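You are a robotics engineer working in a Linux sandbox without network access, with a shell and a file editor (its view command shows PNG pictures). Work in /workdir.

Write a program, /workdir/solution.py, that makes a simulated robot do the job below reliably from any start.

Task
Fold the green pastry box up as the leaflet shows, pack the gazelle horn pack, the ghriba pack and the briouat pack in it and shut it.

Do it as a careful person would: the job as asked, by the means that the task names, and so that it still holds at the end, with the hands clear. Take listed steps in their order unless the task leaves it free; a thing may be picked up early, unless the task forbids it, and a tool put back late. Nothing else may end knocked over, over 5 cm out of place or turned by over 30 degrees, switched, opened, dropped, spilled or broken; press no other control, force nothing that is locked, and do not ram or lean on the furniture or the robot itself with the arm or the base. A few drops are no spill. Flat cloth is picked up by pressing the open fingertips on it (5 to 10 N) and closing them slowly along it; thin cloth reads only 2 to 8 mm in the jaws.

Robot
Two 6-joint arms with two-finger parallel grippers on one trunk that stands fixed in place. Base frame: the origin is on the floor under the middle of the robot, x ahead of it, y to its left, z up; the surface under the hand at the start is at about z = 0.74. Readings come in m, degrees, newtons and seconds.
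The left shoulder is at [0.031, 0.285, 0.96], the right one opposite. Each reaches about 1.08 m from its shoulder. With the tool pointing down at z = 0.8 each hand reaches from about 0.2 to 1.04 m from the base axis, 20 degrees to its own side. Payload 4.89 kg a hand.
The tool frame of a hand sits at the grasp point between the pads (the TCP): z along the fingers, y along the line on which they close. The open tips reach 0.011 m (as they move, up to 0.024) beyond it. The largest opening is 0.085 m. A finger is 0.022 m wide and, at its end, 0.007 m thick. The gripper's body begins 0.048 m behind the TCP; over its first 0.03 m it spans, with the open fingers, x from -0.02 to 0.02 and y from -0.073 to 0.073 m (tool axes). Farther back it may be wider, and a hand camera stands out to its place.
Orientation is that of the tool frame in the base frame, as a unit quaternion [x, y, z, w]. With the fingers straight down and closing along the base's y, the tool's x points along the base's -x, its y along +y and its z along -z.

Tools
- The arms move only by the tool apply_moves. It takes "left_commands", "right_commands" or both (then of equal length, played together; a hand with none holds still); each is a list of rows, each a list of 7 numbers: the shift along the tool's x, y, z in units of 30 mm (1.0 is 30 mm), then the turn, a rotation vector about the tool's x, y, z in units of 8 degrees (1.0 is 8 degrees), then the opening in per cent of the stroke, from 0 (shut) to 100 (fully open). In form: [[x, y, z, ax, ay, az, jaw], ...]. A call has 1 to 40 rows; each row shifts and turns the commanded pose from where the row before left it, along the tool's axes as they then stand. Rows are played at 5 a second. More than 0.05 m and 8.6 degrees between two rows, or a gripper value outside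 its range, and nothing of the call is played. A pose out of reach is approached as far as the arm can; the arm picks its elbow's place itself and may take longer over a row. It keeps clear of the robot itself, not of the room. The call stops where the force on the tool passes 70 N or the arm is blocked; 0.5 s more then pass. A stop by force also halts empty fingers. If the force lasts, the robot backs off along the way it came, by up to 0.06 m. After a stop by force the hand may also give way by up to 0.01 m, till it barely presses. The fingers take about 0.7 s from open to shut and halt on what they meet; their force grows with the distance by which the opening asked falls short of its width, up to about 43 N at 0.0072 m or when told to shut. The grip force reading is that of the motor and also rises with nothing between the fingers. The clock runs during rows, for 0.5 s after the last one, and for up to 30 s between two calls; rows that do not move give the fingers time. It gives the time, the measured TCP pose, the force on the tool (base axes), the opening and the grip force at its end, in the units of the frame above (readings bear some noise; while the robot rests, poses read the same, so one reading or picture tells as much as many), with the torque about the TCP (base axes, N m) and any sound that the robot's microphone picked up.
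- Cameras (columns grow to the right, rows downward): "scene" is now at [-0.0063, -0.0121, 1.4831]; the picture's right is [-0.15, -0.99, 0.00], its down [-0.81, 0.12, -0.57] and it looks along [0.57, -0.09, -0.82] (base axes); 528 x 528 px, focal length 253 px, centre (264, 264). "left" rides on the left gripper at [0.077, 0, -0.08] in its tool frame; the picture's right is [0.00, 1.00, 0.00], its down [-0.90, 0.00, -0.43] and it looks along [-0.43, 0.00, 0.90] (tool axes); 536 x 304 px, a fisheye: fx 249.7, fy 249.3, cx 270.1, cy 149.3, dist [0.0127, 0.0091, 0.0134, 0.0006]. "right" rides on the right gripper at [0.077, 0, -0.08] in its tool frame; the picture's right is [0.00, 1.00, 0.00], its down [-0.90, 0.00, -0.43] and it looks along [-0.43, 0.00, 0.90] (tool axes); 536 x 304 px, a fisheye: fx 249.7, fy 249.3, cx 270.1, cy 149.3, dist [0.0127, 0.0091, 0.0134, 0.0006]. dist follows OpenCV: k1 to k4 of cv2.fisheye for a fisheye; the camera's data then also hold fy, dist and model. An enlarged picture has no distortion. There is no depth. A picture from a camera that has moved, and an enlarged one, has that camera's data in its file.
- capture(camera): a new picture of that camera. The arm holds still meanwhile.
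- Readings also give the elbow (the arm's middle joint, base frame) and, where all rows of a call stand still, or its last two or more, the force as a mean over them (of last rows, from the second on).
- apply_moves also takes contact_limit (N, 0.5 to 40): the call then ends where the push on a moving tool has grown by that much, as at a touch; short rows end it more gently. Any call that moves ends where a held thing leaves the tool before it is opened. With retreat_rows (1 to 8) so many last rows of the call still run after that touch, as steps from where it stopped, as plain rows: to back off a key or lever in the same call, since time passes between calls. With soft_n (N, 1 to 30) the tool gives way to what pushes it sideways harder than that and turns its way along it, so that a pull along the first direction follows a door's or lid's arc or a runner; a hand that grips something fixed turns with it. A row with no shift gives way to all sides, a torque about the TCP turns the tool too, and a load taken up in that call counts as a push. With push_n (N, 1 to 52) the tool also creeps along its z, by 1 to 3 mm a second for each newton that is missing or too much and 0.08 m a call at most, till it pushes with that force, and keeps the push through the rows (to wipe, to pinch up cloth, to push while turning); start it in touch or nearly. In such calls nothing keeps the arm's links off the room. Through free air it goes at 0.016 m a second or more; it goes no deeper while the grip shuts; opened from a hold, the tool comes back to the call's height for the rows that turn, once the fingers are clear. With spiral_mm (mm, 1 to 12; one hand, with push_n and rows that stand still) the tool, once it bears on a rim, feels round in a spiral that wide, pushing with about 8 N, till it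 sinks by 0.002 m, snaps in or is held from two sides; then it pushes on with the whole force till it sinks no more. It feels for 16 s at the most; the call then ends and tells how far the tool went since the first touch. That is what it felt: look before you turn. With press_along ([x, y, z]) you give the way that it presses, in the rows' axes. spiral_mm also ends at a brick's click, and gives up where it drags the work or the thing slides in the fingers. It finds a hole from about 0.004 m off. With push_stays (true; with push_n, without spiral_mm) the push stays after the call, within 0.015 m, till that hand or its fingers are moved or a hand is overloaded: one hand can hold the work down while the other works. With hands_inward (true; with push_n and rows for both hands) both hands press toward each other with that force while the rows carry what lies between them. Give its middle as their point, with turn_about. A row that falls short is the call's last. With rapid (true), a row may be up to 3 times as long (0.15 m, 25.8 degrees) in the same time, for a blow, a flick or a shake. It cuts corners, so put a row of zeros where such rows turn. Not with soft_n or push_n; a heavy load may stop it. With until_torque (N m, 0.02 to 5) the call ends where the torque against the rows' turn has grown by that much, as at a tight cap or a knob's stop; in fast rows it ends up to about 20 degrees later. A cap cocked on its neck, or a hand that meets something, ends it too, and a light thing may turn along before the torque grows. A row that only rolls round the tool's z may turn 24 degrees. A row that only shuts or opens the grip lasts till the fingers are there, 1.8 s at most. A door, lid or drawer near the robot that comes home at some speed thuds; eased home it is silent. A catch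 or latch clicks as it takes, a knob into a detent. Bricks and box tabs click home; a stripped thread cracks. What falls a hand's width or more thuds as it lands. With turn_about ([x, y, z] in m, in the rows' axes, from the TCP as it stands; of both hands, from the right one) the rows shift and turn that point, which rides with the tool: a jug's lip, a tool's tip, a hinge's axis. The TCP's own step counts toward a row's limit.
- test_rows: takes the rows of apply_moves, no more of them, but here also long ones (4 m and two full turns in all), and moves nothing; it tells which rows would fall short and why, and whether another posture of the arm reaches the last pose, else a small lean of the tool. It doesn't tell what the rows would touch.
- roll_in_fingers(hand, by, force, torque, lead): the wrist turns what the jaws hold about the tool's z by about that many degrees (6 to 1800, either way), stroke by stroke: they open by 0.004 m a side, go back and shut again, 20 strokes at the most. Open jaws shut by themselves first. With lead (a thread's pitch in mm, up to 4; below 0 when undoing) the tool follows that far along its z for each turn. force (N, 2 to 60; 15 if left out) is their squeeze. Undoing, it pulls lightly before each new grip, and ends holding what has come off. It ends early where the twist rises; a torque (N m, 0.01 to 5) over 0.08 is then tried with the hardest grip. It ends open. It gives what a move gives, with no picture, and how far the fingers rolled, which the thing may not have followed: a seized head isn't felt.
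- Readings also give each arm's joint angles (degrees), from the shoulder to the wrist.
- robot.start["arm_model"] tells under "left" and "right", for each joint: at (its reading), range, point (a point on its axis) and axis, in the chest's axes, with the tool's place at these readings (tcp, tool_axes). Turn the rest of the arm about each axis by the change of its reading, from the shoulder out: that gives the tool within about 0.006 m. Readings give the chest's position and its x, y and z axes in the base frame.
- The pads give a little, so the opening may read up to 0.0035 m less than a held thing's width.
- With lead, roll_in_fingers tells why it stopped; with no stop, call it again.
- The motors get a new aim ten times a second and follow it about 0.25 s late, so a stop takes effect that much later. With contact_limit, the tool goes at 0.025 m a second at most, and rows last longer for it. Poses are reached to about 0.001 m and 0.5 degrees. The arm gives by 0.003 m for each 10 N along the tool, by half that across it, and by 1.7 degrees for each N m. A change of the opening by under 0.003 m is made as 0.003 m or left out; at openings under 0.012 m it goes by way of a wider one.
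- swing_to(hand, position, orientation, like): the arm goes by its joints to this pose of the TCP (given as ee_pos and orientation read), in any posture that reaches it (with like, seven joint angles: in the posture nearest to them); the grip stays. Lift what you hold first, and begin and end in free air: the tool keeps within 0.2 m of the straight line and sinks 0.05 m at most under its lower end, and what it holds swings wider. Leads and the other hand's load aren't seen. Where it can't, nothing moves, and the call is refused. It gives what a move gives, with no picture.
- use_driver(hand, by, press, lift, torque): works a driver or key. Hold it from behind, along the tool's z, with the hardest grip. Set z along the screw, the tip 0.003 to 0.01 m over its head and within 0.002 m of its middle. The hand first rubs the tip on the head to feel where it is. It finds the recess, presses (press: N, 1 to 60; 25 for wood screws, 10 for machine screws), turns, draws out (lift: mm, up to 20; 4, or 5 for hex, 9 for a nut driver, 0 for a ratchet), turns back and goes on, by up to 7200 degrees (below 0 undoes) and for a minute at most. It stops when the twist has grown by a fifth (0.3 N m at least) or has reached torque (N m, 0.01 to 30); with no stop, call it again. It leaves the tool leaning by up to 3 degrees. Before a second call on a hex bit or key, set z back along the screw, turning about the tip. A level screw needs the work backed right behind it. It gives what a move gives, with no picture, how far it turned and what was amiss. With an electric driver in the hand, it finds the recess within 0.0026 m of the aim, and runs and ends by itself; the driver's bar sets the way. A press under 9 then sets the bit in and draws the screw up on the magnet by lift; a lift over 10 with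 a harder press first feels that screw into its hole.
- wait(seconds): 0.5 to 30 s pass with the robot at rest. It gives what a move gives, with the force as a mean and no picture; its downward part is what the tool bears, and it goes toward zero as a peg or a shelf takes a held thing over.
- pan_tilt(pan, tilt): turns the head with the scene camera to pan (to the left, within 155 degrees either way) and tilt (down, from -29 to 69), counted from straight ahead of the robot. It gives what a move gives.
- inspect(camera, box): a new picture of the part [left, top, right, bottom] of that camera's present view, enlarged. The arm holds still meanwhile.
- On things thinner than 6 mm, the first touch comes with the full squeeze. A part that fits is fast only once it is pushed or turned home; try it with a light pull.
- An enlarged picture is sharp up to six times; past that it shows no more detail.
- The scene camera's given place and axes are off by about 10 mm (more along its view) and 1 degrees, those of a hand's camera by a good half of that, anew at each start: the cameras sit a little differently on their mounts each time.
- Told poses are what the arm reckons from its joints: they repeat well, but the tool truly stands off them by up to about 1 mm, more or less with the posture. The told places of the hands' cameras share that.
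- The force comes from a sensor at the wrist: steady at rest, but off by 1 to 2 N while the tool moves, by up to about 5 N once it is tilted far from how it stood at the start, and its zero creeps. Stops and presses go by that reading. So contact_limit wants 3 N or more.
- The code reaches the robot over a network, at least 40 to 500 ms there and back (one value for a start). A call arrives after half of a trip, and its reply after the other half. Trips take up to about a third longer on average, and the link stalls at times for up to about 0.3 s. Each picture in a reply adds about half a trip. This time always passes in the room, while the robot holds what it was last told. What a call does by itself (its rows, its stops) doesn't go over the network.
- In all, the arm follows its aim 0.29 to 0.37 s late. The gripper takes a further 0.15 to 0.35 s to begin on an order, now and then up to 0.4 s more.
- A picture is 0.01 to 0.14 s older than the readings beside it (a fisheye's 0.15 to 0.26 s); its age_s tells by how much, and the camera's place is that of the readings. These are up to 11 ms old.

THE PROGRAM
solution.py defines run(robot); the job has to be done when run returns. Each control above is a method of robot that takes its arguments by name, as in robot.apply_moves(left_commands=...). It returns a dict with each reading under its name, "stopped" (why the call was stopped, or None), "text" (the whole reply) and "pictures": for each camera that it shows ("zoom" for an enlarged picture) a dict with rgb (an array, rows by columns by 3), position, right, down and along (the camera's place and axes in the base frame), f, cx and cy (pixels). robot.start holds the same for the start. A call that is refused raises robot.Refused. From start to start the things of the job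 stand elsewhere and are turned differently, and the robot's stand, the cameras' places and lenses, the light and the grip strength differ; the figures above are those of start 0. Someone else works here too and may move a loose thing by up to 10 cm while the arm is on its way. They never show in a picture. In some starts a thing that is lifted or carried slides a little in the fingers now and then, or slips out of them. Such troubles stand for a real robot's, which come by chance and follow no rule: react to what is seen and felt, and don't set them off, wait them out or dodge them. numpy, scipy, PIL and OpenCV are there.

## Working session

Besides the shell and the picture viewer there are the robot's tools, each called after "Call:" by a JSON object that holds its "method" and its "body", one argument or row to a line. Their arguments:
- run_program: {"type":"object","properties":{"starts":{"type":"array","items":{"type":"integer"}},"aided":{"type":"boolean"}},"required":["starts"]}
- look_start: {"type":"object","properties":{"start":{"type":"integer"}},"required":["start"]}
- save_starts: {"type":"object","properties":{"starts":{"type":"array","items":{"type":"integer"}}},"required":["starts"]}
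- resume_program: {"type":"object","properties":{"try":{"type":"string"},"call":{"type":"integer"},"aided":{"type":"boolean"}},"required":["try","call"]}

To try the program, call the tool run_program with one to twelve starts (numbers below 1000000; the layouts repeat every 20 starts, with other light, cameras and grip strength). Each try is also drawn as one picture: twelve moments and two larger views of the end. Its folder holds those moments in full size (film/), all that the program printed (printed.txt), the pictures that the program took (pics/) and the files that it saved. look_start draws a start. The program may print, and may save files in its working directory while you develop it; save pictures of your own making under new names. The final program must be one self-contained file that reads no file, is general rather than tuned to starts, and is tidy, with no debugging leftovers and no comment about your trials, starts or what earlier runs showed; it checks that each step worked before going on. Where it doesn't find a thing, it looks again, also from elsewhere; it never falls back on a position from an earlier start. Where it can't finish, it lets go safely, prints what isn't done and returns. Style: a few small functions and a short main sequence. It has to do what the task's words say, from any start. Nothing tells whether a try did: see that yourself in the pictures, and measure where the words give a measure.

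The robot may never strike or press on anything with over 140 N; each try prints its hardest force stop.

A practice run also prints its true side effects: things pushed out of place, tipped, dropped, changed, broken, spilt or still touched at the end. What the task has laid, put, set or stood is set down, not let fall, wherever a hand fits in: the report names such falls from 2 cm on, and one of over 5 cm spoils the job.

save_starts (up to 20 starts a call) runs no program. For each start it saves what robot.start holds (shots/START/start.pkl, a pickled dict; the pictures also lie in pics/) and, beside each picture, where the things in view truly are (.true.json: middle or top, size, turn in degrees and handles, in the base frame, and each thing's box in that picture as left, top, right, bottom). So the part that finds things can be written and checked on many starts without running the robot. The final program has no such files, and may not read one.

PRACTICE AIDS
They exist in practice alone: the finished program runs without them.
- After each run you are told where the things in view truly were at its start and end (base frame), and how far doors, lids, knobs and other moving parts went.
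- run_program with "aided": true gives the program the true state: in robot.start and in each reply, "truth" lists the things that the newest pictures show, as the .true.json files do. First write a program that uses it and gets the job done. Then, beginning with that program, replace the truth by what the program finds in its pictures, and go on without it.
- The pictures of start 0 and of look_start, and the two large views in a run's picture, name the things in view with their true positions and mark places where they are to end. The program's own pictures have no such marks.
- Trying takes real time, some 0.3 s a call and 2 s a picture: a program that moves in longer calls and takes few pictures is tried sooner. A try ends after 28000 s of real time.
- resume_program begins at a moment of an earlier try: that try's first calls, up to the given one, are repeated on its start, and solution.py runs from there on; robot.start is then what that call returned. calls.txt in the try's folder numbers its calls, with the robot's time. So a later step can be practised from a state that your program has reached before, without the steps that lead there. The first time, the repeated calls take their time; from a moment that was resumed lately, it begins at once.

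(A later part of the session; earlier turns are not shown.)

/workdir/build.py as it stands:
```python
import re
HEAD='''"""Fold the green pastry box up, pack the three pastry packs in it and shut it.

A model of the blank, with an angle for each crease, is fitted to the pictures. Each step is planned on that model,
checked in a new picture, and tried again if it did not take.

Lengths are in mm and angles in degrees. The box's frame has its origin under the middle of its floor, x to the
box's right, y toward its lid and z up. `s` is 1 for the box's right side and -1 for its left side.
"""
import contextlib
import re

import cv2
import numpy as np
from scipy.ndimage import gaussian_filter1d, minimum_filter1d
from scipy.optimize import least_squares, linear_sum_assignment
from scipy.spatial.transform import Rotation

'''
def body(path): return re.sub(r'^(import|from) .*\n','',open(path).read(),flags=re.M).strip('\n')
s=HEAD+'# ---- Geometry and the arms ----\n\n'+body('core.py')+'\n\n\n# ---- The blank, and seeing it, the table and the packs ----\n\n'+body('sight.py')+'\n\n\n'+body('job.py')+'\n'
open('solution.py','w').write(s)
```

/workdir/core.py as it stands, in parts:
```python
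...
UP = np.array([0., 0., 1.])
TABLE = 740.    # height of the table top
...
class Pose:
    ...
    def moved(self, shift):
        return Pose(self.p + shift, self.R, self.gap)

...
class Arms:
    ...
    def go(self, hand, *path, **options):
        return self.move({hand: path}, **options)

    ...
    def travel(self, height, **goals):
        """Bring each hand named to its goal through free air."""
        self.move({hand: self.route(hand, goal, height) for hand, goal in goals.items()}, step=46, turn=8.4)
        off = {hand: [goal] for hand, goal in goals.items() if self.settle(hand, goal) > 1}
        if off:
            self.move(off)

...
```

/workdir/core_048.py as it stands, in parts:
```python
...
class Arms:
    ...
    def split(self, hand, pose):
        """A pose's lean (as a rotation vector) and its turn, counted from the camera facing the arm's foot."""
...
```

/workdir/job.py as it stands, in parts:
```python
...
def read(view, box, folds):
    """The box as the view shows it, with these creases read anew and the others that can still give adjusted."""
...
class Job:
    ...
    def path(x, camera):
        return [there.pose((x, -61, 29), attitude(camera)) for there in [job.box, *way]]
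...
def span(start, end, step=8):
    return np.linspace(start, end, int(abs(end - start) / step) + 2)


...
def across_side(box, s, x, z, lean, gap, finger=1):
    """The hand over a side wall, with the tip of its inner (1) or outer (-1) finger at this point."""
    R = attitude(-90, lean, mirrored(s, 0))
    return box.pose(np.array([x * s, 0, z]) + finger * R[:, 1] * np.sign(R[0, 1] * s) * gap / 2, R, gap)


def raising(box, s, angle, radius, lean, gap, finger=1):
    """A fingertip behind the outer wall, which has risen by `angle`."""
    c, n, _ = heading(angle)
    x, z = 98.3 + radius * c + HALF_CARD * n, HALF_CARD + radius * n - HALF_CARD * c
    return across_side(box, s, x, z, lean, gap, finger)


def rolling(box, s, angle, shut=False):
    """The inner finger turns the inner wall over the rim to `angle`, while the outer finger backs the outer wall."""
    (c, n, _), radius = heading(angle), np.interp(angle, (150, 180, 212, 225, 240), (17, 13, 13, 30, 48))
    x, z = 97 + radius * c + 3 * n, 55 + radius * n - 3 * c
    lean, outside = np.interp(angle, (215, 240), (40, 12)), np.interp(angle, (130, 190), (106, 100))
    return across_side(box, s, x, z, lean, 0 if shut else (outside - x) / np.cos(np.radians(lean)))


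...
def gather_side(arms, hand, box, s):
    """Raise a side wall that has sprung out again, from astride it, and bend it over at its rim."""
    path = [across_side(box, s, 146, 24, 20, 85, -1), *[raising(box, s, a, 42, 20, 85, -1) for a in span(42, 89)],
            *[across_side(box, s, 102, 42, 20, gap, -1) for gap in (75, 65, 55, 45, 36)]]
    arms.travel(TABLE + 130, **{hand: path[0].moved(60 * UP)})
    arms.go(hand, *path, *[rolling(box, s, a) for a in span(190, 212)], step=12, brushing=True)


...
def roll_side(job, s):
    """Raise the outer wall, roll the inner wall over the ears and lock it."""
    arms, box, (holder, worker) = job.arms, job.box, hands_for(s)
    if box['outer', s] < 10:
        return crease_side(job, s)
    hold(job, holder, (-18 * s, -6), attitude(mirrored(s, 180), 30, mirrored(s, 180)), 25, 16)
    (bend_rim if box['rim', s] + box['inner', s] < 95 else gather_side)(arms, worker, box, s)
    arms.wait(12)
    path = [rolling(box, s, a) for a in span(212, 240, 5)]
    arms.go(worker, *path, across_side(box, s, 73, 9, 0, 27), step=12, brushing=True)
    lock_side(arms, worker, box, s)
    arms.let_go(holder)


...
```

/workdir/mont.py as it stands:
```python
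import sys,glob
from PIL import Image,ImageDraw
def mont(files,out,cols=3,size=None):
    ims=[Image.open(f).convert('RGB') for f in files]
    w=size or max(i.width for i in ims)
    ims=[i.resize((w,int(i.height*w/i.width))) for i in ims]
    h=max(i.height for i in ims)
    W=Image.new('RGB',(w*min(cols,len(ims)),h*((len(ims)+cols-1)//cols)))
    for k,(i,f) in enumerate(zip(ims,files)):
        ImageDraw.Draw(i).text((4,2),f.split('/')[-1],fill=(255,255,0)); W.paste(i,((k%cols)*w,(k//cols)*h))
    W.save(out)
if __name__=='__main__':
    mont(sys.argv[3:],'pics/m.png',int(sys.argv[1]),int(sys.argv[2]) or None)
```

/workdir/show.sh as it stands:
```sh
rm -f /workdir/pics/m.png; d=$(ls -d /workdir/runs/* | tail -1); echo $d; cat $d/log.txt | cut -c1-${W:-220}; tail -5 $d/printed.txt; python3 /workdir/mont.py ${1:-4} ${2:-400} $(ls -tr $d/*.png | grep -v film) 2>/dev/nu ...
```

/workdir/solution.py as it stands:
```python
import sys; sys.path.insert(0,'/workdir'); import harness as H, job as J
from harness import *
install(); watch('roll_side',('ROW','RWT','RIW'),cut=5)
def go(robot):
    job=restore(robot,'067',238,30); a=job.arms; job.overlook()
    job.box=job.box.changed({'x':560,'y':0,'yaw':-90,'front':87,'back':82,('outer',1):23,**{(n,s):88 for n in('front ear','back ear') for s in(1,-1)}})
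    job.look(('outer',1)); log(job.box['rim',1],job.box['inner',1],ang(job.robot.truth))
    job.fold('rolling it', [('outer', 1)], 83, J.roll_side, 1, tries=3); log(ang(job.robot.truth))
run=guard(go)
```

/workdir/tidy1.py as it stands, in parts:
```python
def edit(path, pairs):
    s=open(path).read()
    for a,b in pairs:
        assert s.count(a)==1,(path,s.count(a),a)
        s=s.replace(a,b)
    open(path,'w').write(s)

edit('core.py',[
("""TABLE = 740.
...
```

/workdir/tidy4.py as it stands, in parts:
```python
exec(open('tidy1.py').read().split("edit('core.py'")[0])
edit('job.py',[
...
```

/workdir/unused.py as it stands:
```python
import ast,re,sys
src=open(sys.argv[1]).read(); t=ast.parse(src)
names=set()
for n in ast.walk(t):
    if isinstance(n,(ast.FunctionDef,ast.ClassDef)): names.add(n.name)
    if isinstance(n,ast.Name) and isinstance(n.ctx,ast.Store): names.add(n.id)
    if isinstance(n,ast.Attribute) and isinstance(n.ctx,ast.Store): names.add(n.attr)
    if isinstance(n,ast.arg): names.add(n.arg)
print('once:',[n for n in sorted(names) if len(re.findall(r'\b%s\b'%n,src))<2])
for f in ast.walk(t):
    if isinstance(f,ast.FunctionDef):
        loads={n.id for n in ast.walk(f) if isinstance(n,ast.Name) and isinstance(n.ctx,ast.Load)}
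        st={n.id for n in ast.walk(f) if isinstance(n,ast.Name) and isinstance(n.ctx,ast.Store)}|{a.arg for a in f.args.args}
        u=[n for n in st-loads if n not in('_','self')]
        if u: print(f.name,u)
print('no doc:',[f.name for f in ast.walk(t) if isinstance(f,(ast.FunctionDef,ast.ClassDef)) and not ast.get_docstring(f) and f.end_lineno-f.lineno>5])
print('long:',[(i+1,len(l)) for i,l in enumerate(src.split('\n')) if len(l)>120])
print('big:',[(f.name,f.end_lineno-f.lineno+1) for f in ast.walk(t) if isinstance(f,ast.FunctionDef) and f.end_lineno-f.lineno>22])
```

```bash
cd /workdir && ./show.sh 7 180 | grep -v " l \["
```

```text
/workdir/runs/070_start58
 243 t572 r106 a0.99 (562,2,-90.4) err 0.6 1.5 0.1 ROW=52 RWT=55/46 RIW=12/21
54.61301581970901 11.99424324407993 !box(560,3,741,-90,t0) RIW=21 RWT=46
it @ 243
   w 254 r [119.  -0.  37.] [ 1. -2. -1.] g0.0  [-1. -1.] ROW=71 RWT=46 RIW=21
   w 256 r [94.  1. 72.] [ 1. -2.  0.] g0.0  [-1. -1.] ROW=72 RWT=50 RIW=21
   w 258 r [84.  1. 67.] [ 1. -1.  1.] g0.0  [-1. -1.] ROW=77 RWT=60 RIW=24
   w 260 r [94.  0. 71.] [ 0. -2. -0.] g0.0  [-1. -1.] ROW=69 RWT=54 RIW=24
   w 262 r [100.   1.  67.] [ 1. -3.  1.] g14.1  [-1. -1.] ROW=53 RWT=69 RIW=29
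   w 264 r [96.  1. 60.] [ 3. -1.  4.] g26.4  [-1. -1.] ROW=53 RWT=85 RIW=31
   w 266 r [92.  1. 52.] [ 2. -2.  4.] g24.9  [-1. -1.] ROW=64 RWT=85 RIW=28
   w 268 r [91.  1. 49.] [-0. -4. 15.] g23.6  [-1. -1.] ROW=66 RWT=83 RIW=30
   w 271 r [82.  2. 43.] [-6. -9. 49.] g37.2  [-1. -1.] ROW=77 RWT=63 RIW=55
   STOP 272 stopped in row 3 (right hand): the force on the tool passed its limit at 78 N (the readings are from after the
  > rolling it: stopped in row 3 (right hand): the force on the tool passed its limit at 78 N (the readings are from after the stop); the commanded pose i
 279 t634 r189 a0.99 (564,2,-91.0) err 0.6 -0.3 -0.2 ROW=56 RWT=20/49 RIW=56/29
   w 290 r [120.  -0.  37.] [ 1. -1. -1.] g0.0  [-1.  0.] ROW=70 RWT=48 RIW=28
   w 292 r [95. -0. 71.] [ 1. -2. -0.] g0.0  [-1.  0.] ROW=68 RWT=51 RIW=28
   w 294 r [85. -1. 68.] [ 0. -1.  1.] g0.0  [-1.  0.] ROW=72 RWT=59 RIW=32
   w 296 r [95.  0. 71.] [-0. -2. -0.] g0.0  [-1.  0.] ROW=64 RWT=54 RIW=32
   w 298 r [101.  -0.  67.] [ 0. -1.  1.] g14.1  [-1.  0.] ROW=47 RWT=67 RIW=37
   w 300 r [96. -0. 60.] [ 5. -2.  5.] g25.6  [-1.  0.] ROW=45 RWT=78 RIW=42
   w 302 r [94. -0. 51.] [ 2. -2.  4.] g23.9  [-1.  0.] ROW=58 RWT=79 RIW=38
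   w 304 r [92.  0. 49.] [-0. -4. 16.] g23.6  [-1.  0.] ROW=60 RWT=75 RIW=41
   w 307 r [84.  1. 47.] [  1. -11.  58.] g39.1  [-1.  1.] ROW=67 RWT=52 RIW=67
   w 309 r [85.  1. 25.] [-4.  0.  8.] g85.0  [-1.  1.] ROW=60 RWT=64 RIW=54
   w 311 r [92.  1. 25.] [-6.  0. 10.] g85.0  [-1.  1.] ROW=52 RWT=67 RIW=53
   w 313 r [93.  1. 24.] [-4.  0. 10.] g85.0  [-1.  1.] ROW=52 RWT=67 RIW=53
   w 315 r [92.  1. 27.] [ 0. -2.  7.] g85.0  [-1.  1.] ROW=52 RWT=67 RIW=53
   w 317 r [92.  2. 30.] [-0. -2.  7.] g84.0  [-1.  1.] ROW=52 RWT=67 RIW=52
   w 320 r [94.  0. 85.] [-0. -1. -1.] g19.9  [-1.  1.] ROW=52 RWT=49 RIW=35
   w 322 r [94.  0. 85.] [ 0. -0. -0.] g0.0  [-1.  1.] ROW=51 RWT=50 RIW=36
   w 324 r [93.  1. 63.] [-0. -0.  1.] g0.0  [-1.  1.] ROW=51 RWT=66 RIW=45
   w 326 r [92.  0. 55.] [ 0. -6. 24.] g0.0  [-1.  1.] ROW=51 RWT=67 RIW=54
   w 328 r [91.  0. 55.] [-1. -8. 36.] g0.0  [-1.  2.] ROW=52 RWT=64 RIW=56
   w 331 r [92.  0. 80.] [-0. -0. -0.] g0.0  [-1.  2.] ROW=54 RWT=53 RIW=37
 336 t735 r325 a0.98 (567,2,-90.6) err 0.9 0.8 -0.1 ROW=54 RWT=41/49 RIW=41/35
   w 347 r [120.   0.  37.] [ 1. -2. -0.] g0.0  [-1. -1.] ROW=70 RWT=48 RIW=34
   w 349 r [96.  0. 72.] [ 1. -1.  0.] g0.0  [-1. -1.] ROW=63 RWT=49 RIW=34
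   w 351 r [85. -0. 68.] [ 1. -2.  1.] g0.0  [-1. -1.] ROW=68 RWT=58 RIW=38
   w 353 r [95. -0. 71.] [ 1. -2.  0.] g0.0  [-1. -1.] ROW=59 RWT=53 RIW=37
   w 355 r [101.   0.  67.] [ 0. -2.  1.] g14.1  [-1. -1.] ROW=44 RWT=64 RIW=43
   w 357 r [97.  0. 61.] [ 4. -2.  6.] g25.6  [-1. -1.] ROW=41 RWT=74 RIW=49
   w 359 r [94.  1. 52.] [ 3. -1.  4.] g24.3  [-1. -1.] ROW=53 RWT=75 RIW=43
   w 361 r [93.  1. 49.] [ 0. -2. 16.] g23.2  [-1. -1.] ROW=55 RWT=73 RIW=46
   w 364 r [86.  1. 47.] [  5. -11.  60.] g39.1  [-1.  0.] ROW=63 RWT=44 RIW=76
   w 366 r [88.  1. 24.] [3. 2. 7.] g85.0  [-1.  0.] ROW=54 RWT=61 RIW=59
   w 368 r [93.  1. 23.] [-3.  0.  8.] g85.0  [-1.  0.] ROW=50 RWT=62 RIW=58
   w 370 r [93.  1. 23.] [-2. -0.  8.] g85.0  [-1.  0.] ROW=50 RWT=62 RIW=58
   w 372 r [93.  0. 27.] [1. 0. 8.] g85.0  [-1.  0.] ROW=50 RWT=63 RIW=58
   w 374 r [93.  1. 29.] [1. 0. 8.] g83.2  [-1.  0.] ROW=50 RWT=63 RIW=58
   w 378 r [94. -0. 85.] [-0. -0. -0.] g19.9  [-4.  1.] ROW=50 RWT=49 RIW=39
   w 380 r [94. -1. 85.] [-0. -0. -0.] g0.0  [-4.  1.] ROW=50 RWT=49 RIW=39
   w 382 r [93. -0. 64.] [-0. -1.  1.] g0.0  [-4.  1.] ROW=50 RWT=60 RIW=49
   w 384 r [93. -0. 55.] [ 1. -6. 24.] g0.0  [-4.  1.] ROW=48 RWT=67 RIW=55
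   w 386 r [93.  0. 54.] [ 2. -6. 35.] g0.0  [-4.  1.] ROW=48 RWT=67 RIW=55
   w 389 r [93. -1. 80.] [ 0. -0. -0.] g0.0  [-5.  1.] ROW=50 RWT=50 RIW=41
 394 t836 r446 a0.95 (569,6,-90.5) err 1.3 0.8 -0.1 ROW=53 RWT=41/49 RIW=56/40
File "/workdir/harness.py", line 79, in run
File "solution.py", line 8, in go
File "/workdir/job.py", line 156, in fold
File "/workdir/harness.py", line 50, in step2
File "/workdir/job.py", line 152, in step
job.Unfinished: rolling it

rolling it: stopped in row 3 (right hand): the force on the tool passed its limit at 78 N (the readi
```

```bash
cd /workdir && cat > tidy5.py <<'E'
exec(open('tidy1.py').read().split("edit('core.py'")[0])
edit('job.py',[
("""    path = [across_side(box, s, 146, 24, 20, 85, -1), *[raising(box, s, a, 42, 20, 85, -1) for a in span(42, 89)],
            *[across_side(box, s, 102, 42, 20, gap, -1) for gap in (75, 65, 55, 45, 36)]]
    arms.travel(TABLE + 130, **{hand: path[0].moved(60 * UP)})
    arms.go(hand, *path, *[rolling(box, s, a) for a in span(190, 212)], step=12, brushing=True)
""","""    path = [across_side(box, s, 146, 24, 40, 85, -1)]
    path += [raising(box, s, a, 42, np.interp(a, (60, 89), (40, 50)), 85, -1) for a in span(42, 89)]
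    path += [across_side(box, s, 101, 42, np.interp(gap, (36, 85), (40, 50)), gap, -1) for gap in span(79, 27, 6)]
    arms.travel(TABLE + 150, **{hand: path[0].moved(-60 * path[0].R[:, 2])})
    arms.go(hand, *path, *[rolling(box, s, a) for a in span(190, 212)], step=12, brushing=True)
"""),
("box['inner', s] < 95 else","box['inner', s] < 50 else"),
])
E
python3 tidy5.py; sed -i 's/tries=3/tries=2/' solution.py
```

```text
(no output)
```

Call:
{"method": "resume_program", "body": {
  "try": "066_start58",
  "call": 238,
  "aided": true
}}

```text
start 58: the program ran to its end; ended at 651 s after 53 calls; force stops 0; side effects: none; picture: runs/071_start58/film.png
truly, at the start (base frame, m): green pastry box middle [0.596, -0.073, 0.741], turned -87.0 degrees; gazelle horn pack middle [0.672, -0.34, 0.749], turned -107.0 degrees; green pastry box inside top [0.599, -0.073, 0.743], turned -87.0 degrees; ghriba pack middle [0.608, 0.231, 0.749], turned -75.0 degrees; briouat pack middle [0.824, -0.28, 0.749], turned 44.0 degrees; green pastry box left wall top middle [0.587, 0.081, 0.741], turned to 0.0 degrees (shut 90.0, open 0.0); green pastry box left inner wall middle [0.585, 0.111, 0.741], turned to 0.0 degrees (shut 90.0, open 0.0); green pastry box left outer wall middle [0.588, 0.052, 0.741], turned to -0.0 degrees (shut 90.0, open 0.0); green pastry box left front ear middle [0.505, 0.043, 0.741], turned to -0.0 degrees (shut 90.0, open 0.0); green pastry box right inner wall middle [0.606, -0.257, 0.741], turned to 0.0 degrees (shut 90.0, open 0.0); green pastry box right wall top middle [0.604, -0.228, 0.741], turned to 0.0 degrees (shut 90.0, open 0.0); green pastry box left back ear middle [0.673, 0.052, 0.741], turned to 0.0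 degrees (shut 90.0, open 0.0); green pastry box right outer wall middle [0.603, -0.198, 0.741], turned to -0.0 degrees (shut 90.0, open 0.0); green pastry box front wall middle [0.51, -0.078, 0.741], turned to 0.0 degrees (shut 90.0, open 0.0); green pastry box right back ear middle [0.686, -0.189, 0.741], turned to 0.0 degrees (shut 90.0, open 0.0); green pastry box back wall middle [0.681, -0.068, 0.741], turned to -0.0 degrees (shut 90.0, open 0.0)
truly, at the end (base frame, m): green pastry box middle [0.561, 0.003, 0.741], turned -90.0 degrees; gazelle horn pack middle [0.672, -0.34, 0.749], turned -107.0 degrees; green pastry box inside top [0.565, 0.003, 0.743], turned -90.0 degrees; ghriba pack middle [0.669, 0.358, 0.749], turned -60.0 degrees; briouat pack middle [0.824, -0.28, 0.749], turned 44.0 degrees; green pastry box left inner wall middle [0.563, 0.187, 0.742], turned to 0.4 degrees (shut 90.0, open 0.0); green pastry box left wall top middle [0.562, 0.158, 0.742], turned to -0.5 degrees (shut 90.0, open 0.0); green pastry box left lid wing middle [0.624, 0.109, 0.854], turned to 0.5 degrees (shut 90.0, open 0.0); green pastry box right lid wing middle [0.623, -0.104, 0.854], turned to 0.5 degrees (shut 90.0, open 0.0)
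truly, parts that move: green pastry box left wall top turns from 90 (shut) to 0 (open) degrees: 0 at the start, -0.5 to 0 on the way, -0.5 at the end; green pastry box left inner wall turns from 90 (shut) to 0 (open) degrees: 0 at the start, 0 to 0.5 on the way, 0.4 at the end; green pastry box left outer wall turns from 90 (shut) to 0 (open) degrees: -0 at the start, -0 to 0.1 on the way, 0.1 at the end; green pastry box left front ear turns from 90 (shut) to 0 (open) degrees: -0 at the start, -0 to 86.2 on the way, 86.2 at the end; green pastry box right inner wall turns from 90 (shut) to 0 (open) degrees: 0 at the start, 0 to 107.9 on the way, 86.6 at the end; green pastry box right wall top turns from 90 (shut) to 0 (open) degrees: 0 at the start, 0 to 98.1 on the way, 92.7 at the end; green pastry box left back ear turns from 90 (shut) to 0 (open) degrees: 0 at the start, 0 to 88.1 on the way, 88 at the end; green pastry box right outer wall turns from 90 (shut) to 0 (open) degrees: -0 at the start, -0 to 90.4 on the way, 89.5 at the end
```

```bash
cd /workdir && ./show.sh 7 180 | grep -v " l \["
```

```text
/workdir/runs/071_start58
 243 t572 r7 a0.99 (562,2,-90.4) err 0.6 1.5 0.1 ROW=52 RWT=55/46 RIW=12/21
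54.62448369016648 11.97425286517387 !box(560,3,741,-90,t0) RIW=21 RWT=46
it @ 243
   w 254 r [86.  1. 67.] [ 1. -2. -0.] g85.0  [-1. -1.] ROW=63 RWT=46 RIW=21
   w 256 r [76.  1. 68.] [ 2. -3.  0.] g73.5  [-1. -1.] ROW=86 RWT=46 RIW=21
   w 258 r [83.  0. 56.] [ 1. -1. -0.] g44.1  [-1. -1.] ROW=87 RWT=50 RIW=21
   w 260 r [91.  1. 49.] [ 1. -2.  6.] g19.9  [-1. -1.] ROW=88 RWT=74 RIW=28
   w 262 r [91.  1. 45.] [ 0. -1.  5.] g20.3  [-1. -1.] ROW=89 RWT=86 RIW=28
   w 265 r [85.  1. 23.] [-0. -0.  3.] g30.8  [-1. -1.] ROW=89 RWT=98 RIW=44
   w 267 r [86.  1.  9.] [-0. -2.  1.] g27.2  [-1. -1.] ROW=89 RWT=98 RIW=60
   w 269 r [90.  1.  9.] [-9. -0.  2.] g19.6  [-1. -1.] ROW=89 RWT=81 RIW=87
   w 271 r [95.  1.  9.] [ 5. -1.  6.] g9.1  [-1. -1.] ROW=90 RWT=72 RIW=108
   w 273 r [95.  1. 10.] [-0. -0. -0.] g12.3  [-1. -1.] ROW=90 RWT=78 RIW=101
   w 275 r [95.  1.  9.] [-0. -0. -0.] g20.3  [-1. -1.] ROW=90 RWT=78 RIW=101
   w 277 r [93.  1. 84.] [ 0. -1. -1.] g20.3  [-1. -1.] ROW=90 RWT=79 RIW=100
   w 279 r [93.  1. 84.] [-0. -0. -0.] g0.0  [-1. -1.] ROW=90 RWT=79 RIW=100
   w 281 r [93.  1. 61.] [-0. -1. -0.] g0.0  [-1. -1.] ROW=90 RWT=79 RIW=100
   w 283 r [91.  1. 55.] [-1. -5. 23.] g0.0  [-1. -1.] ROW=90 RWT=94 RIW=87
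   w 286 r [92.  1. 85.] [-0. -1. -1.] g0.0  [-1. -1.] ROW=90 RWT=93 RIW=87
 291 t651 r104 a0.98 (561,2,-90.7) err 0.6 0.1 -0.3 ROW=89
!box(561,3,741,-90,t0)
```

```bash
cd /workdir && python3 build.py && python3 unused.py solution.py; wc -l solution.py; head -50 solution.py; grep -n "harness" solution.py
```

```text
once: ['__getitem__']
no doc: ['put_aside', 'fold_ears', 'fold_walls', 'run', '__init__', '__init__', '__init__', '__init__']
long: []
big: []
1399 solution.py
"""Fold the green pastry box up, pack the three pastry packs in it and shut it.

A model of the blank, with an angle for each crease, is fitted to the pictures. Each step is planned on that model,
checked in a new picture, and tried again if it did not take.

Lengths are in mm and angles in degrees. The box's frame has its origin under the middle of its floor, x to the
box's right, y toward its lid and z up. `s` is 1 for the box's right side and -1 for its left side.
"""
import contextlib
import re

import cv2
import numpy as np
from scipy.ndimage import gaussian_filter1d, minimum_filter1d
from scipy.optimize import least_squares, linear_sum_assignment
from scipy.spatial.transform import Rotation

# ---- Geometry and the arms ----

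HANDS = ('left', 'right')
SIDE = {'left': 1, 'right': -1}
UP = np.array([0., 0., 1.])
TABLE = 740.    # height of the table top
PARKED = 1000.  # height at which the hands wait


def rot(axis, degrees):
    axis = np.eye(3)['xyz'.index(axis)] if isinstance(axis, str) else np.asarray(axis, float)
    return Rotation.from_rotvec(axis * np.radians(degrees)).as_matrix()


def heading(degrees):
    return np.array([np.cos(np.radians(degrees)), np.sin(np.radians(degrees)), 0.])


def bearing(v):
    return np.degrees(np.arctan2(v[1], v[0]))


def wrap(degrees):
    return (degrees + 180) % 360 - 180


def unit(v):
    return v / np.maximum(np.linalg.norm(v, axis=-1, keepdims=True), 1e-9)


def attitude(camera, lean=0, toward=0):
    """Fingers down, the hand camera on the side `camera`, the wrist leant over to the side `toward`."""
    x = heading(camera)
```

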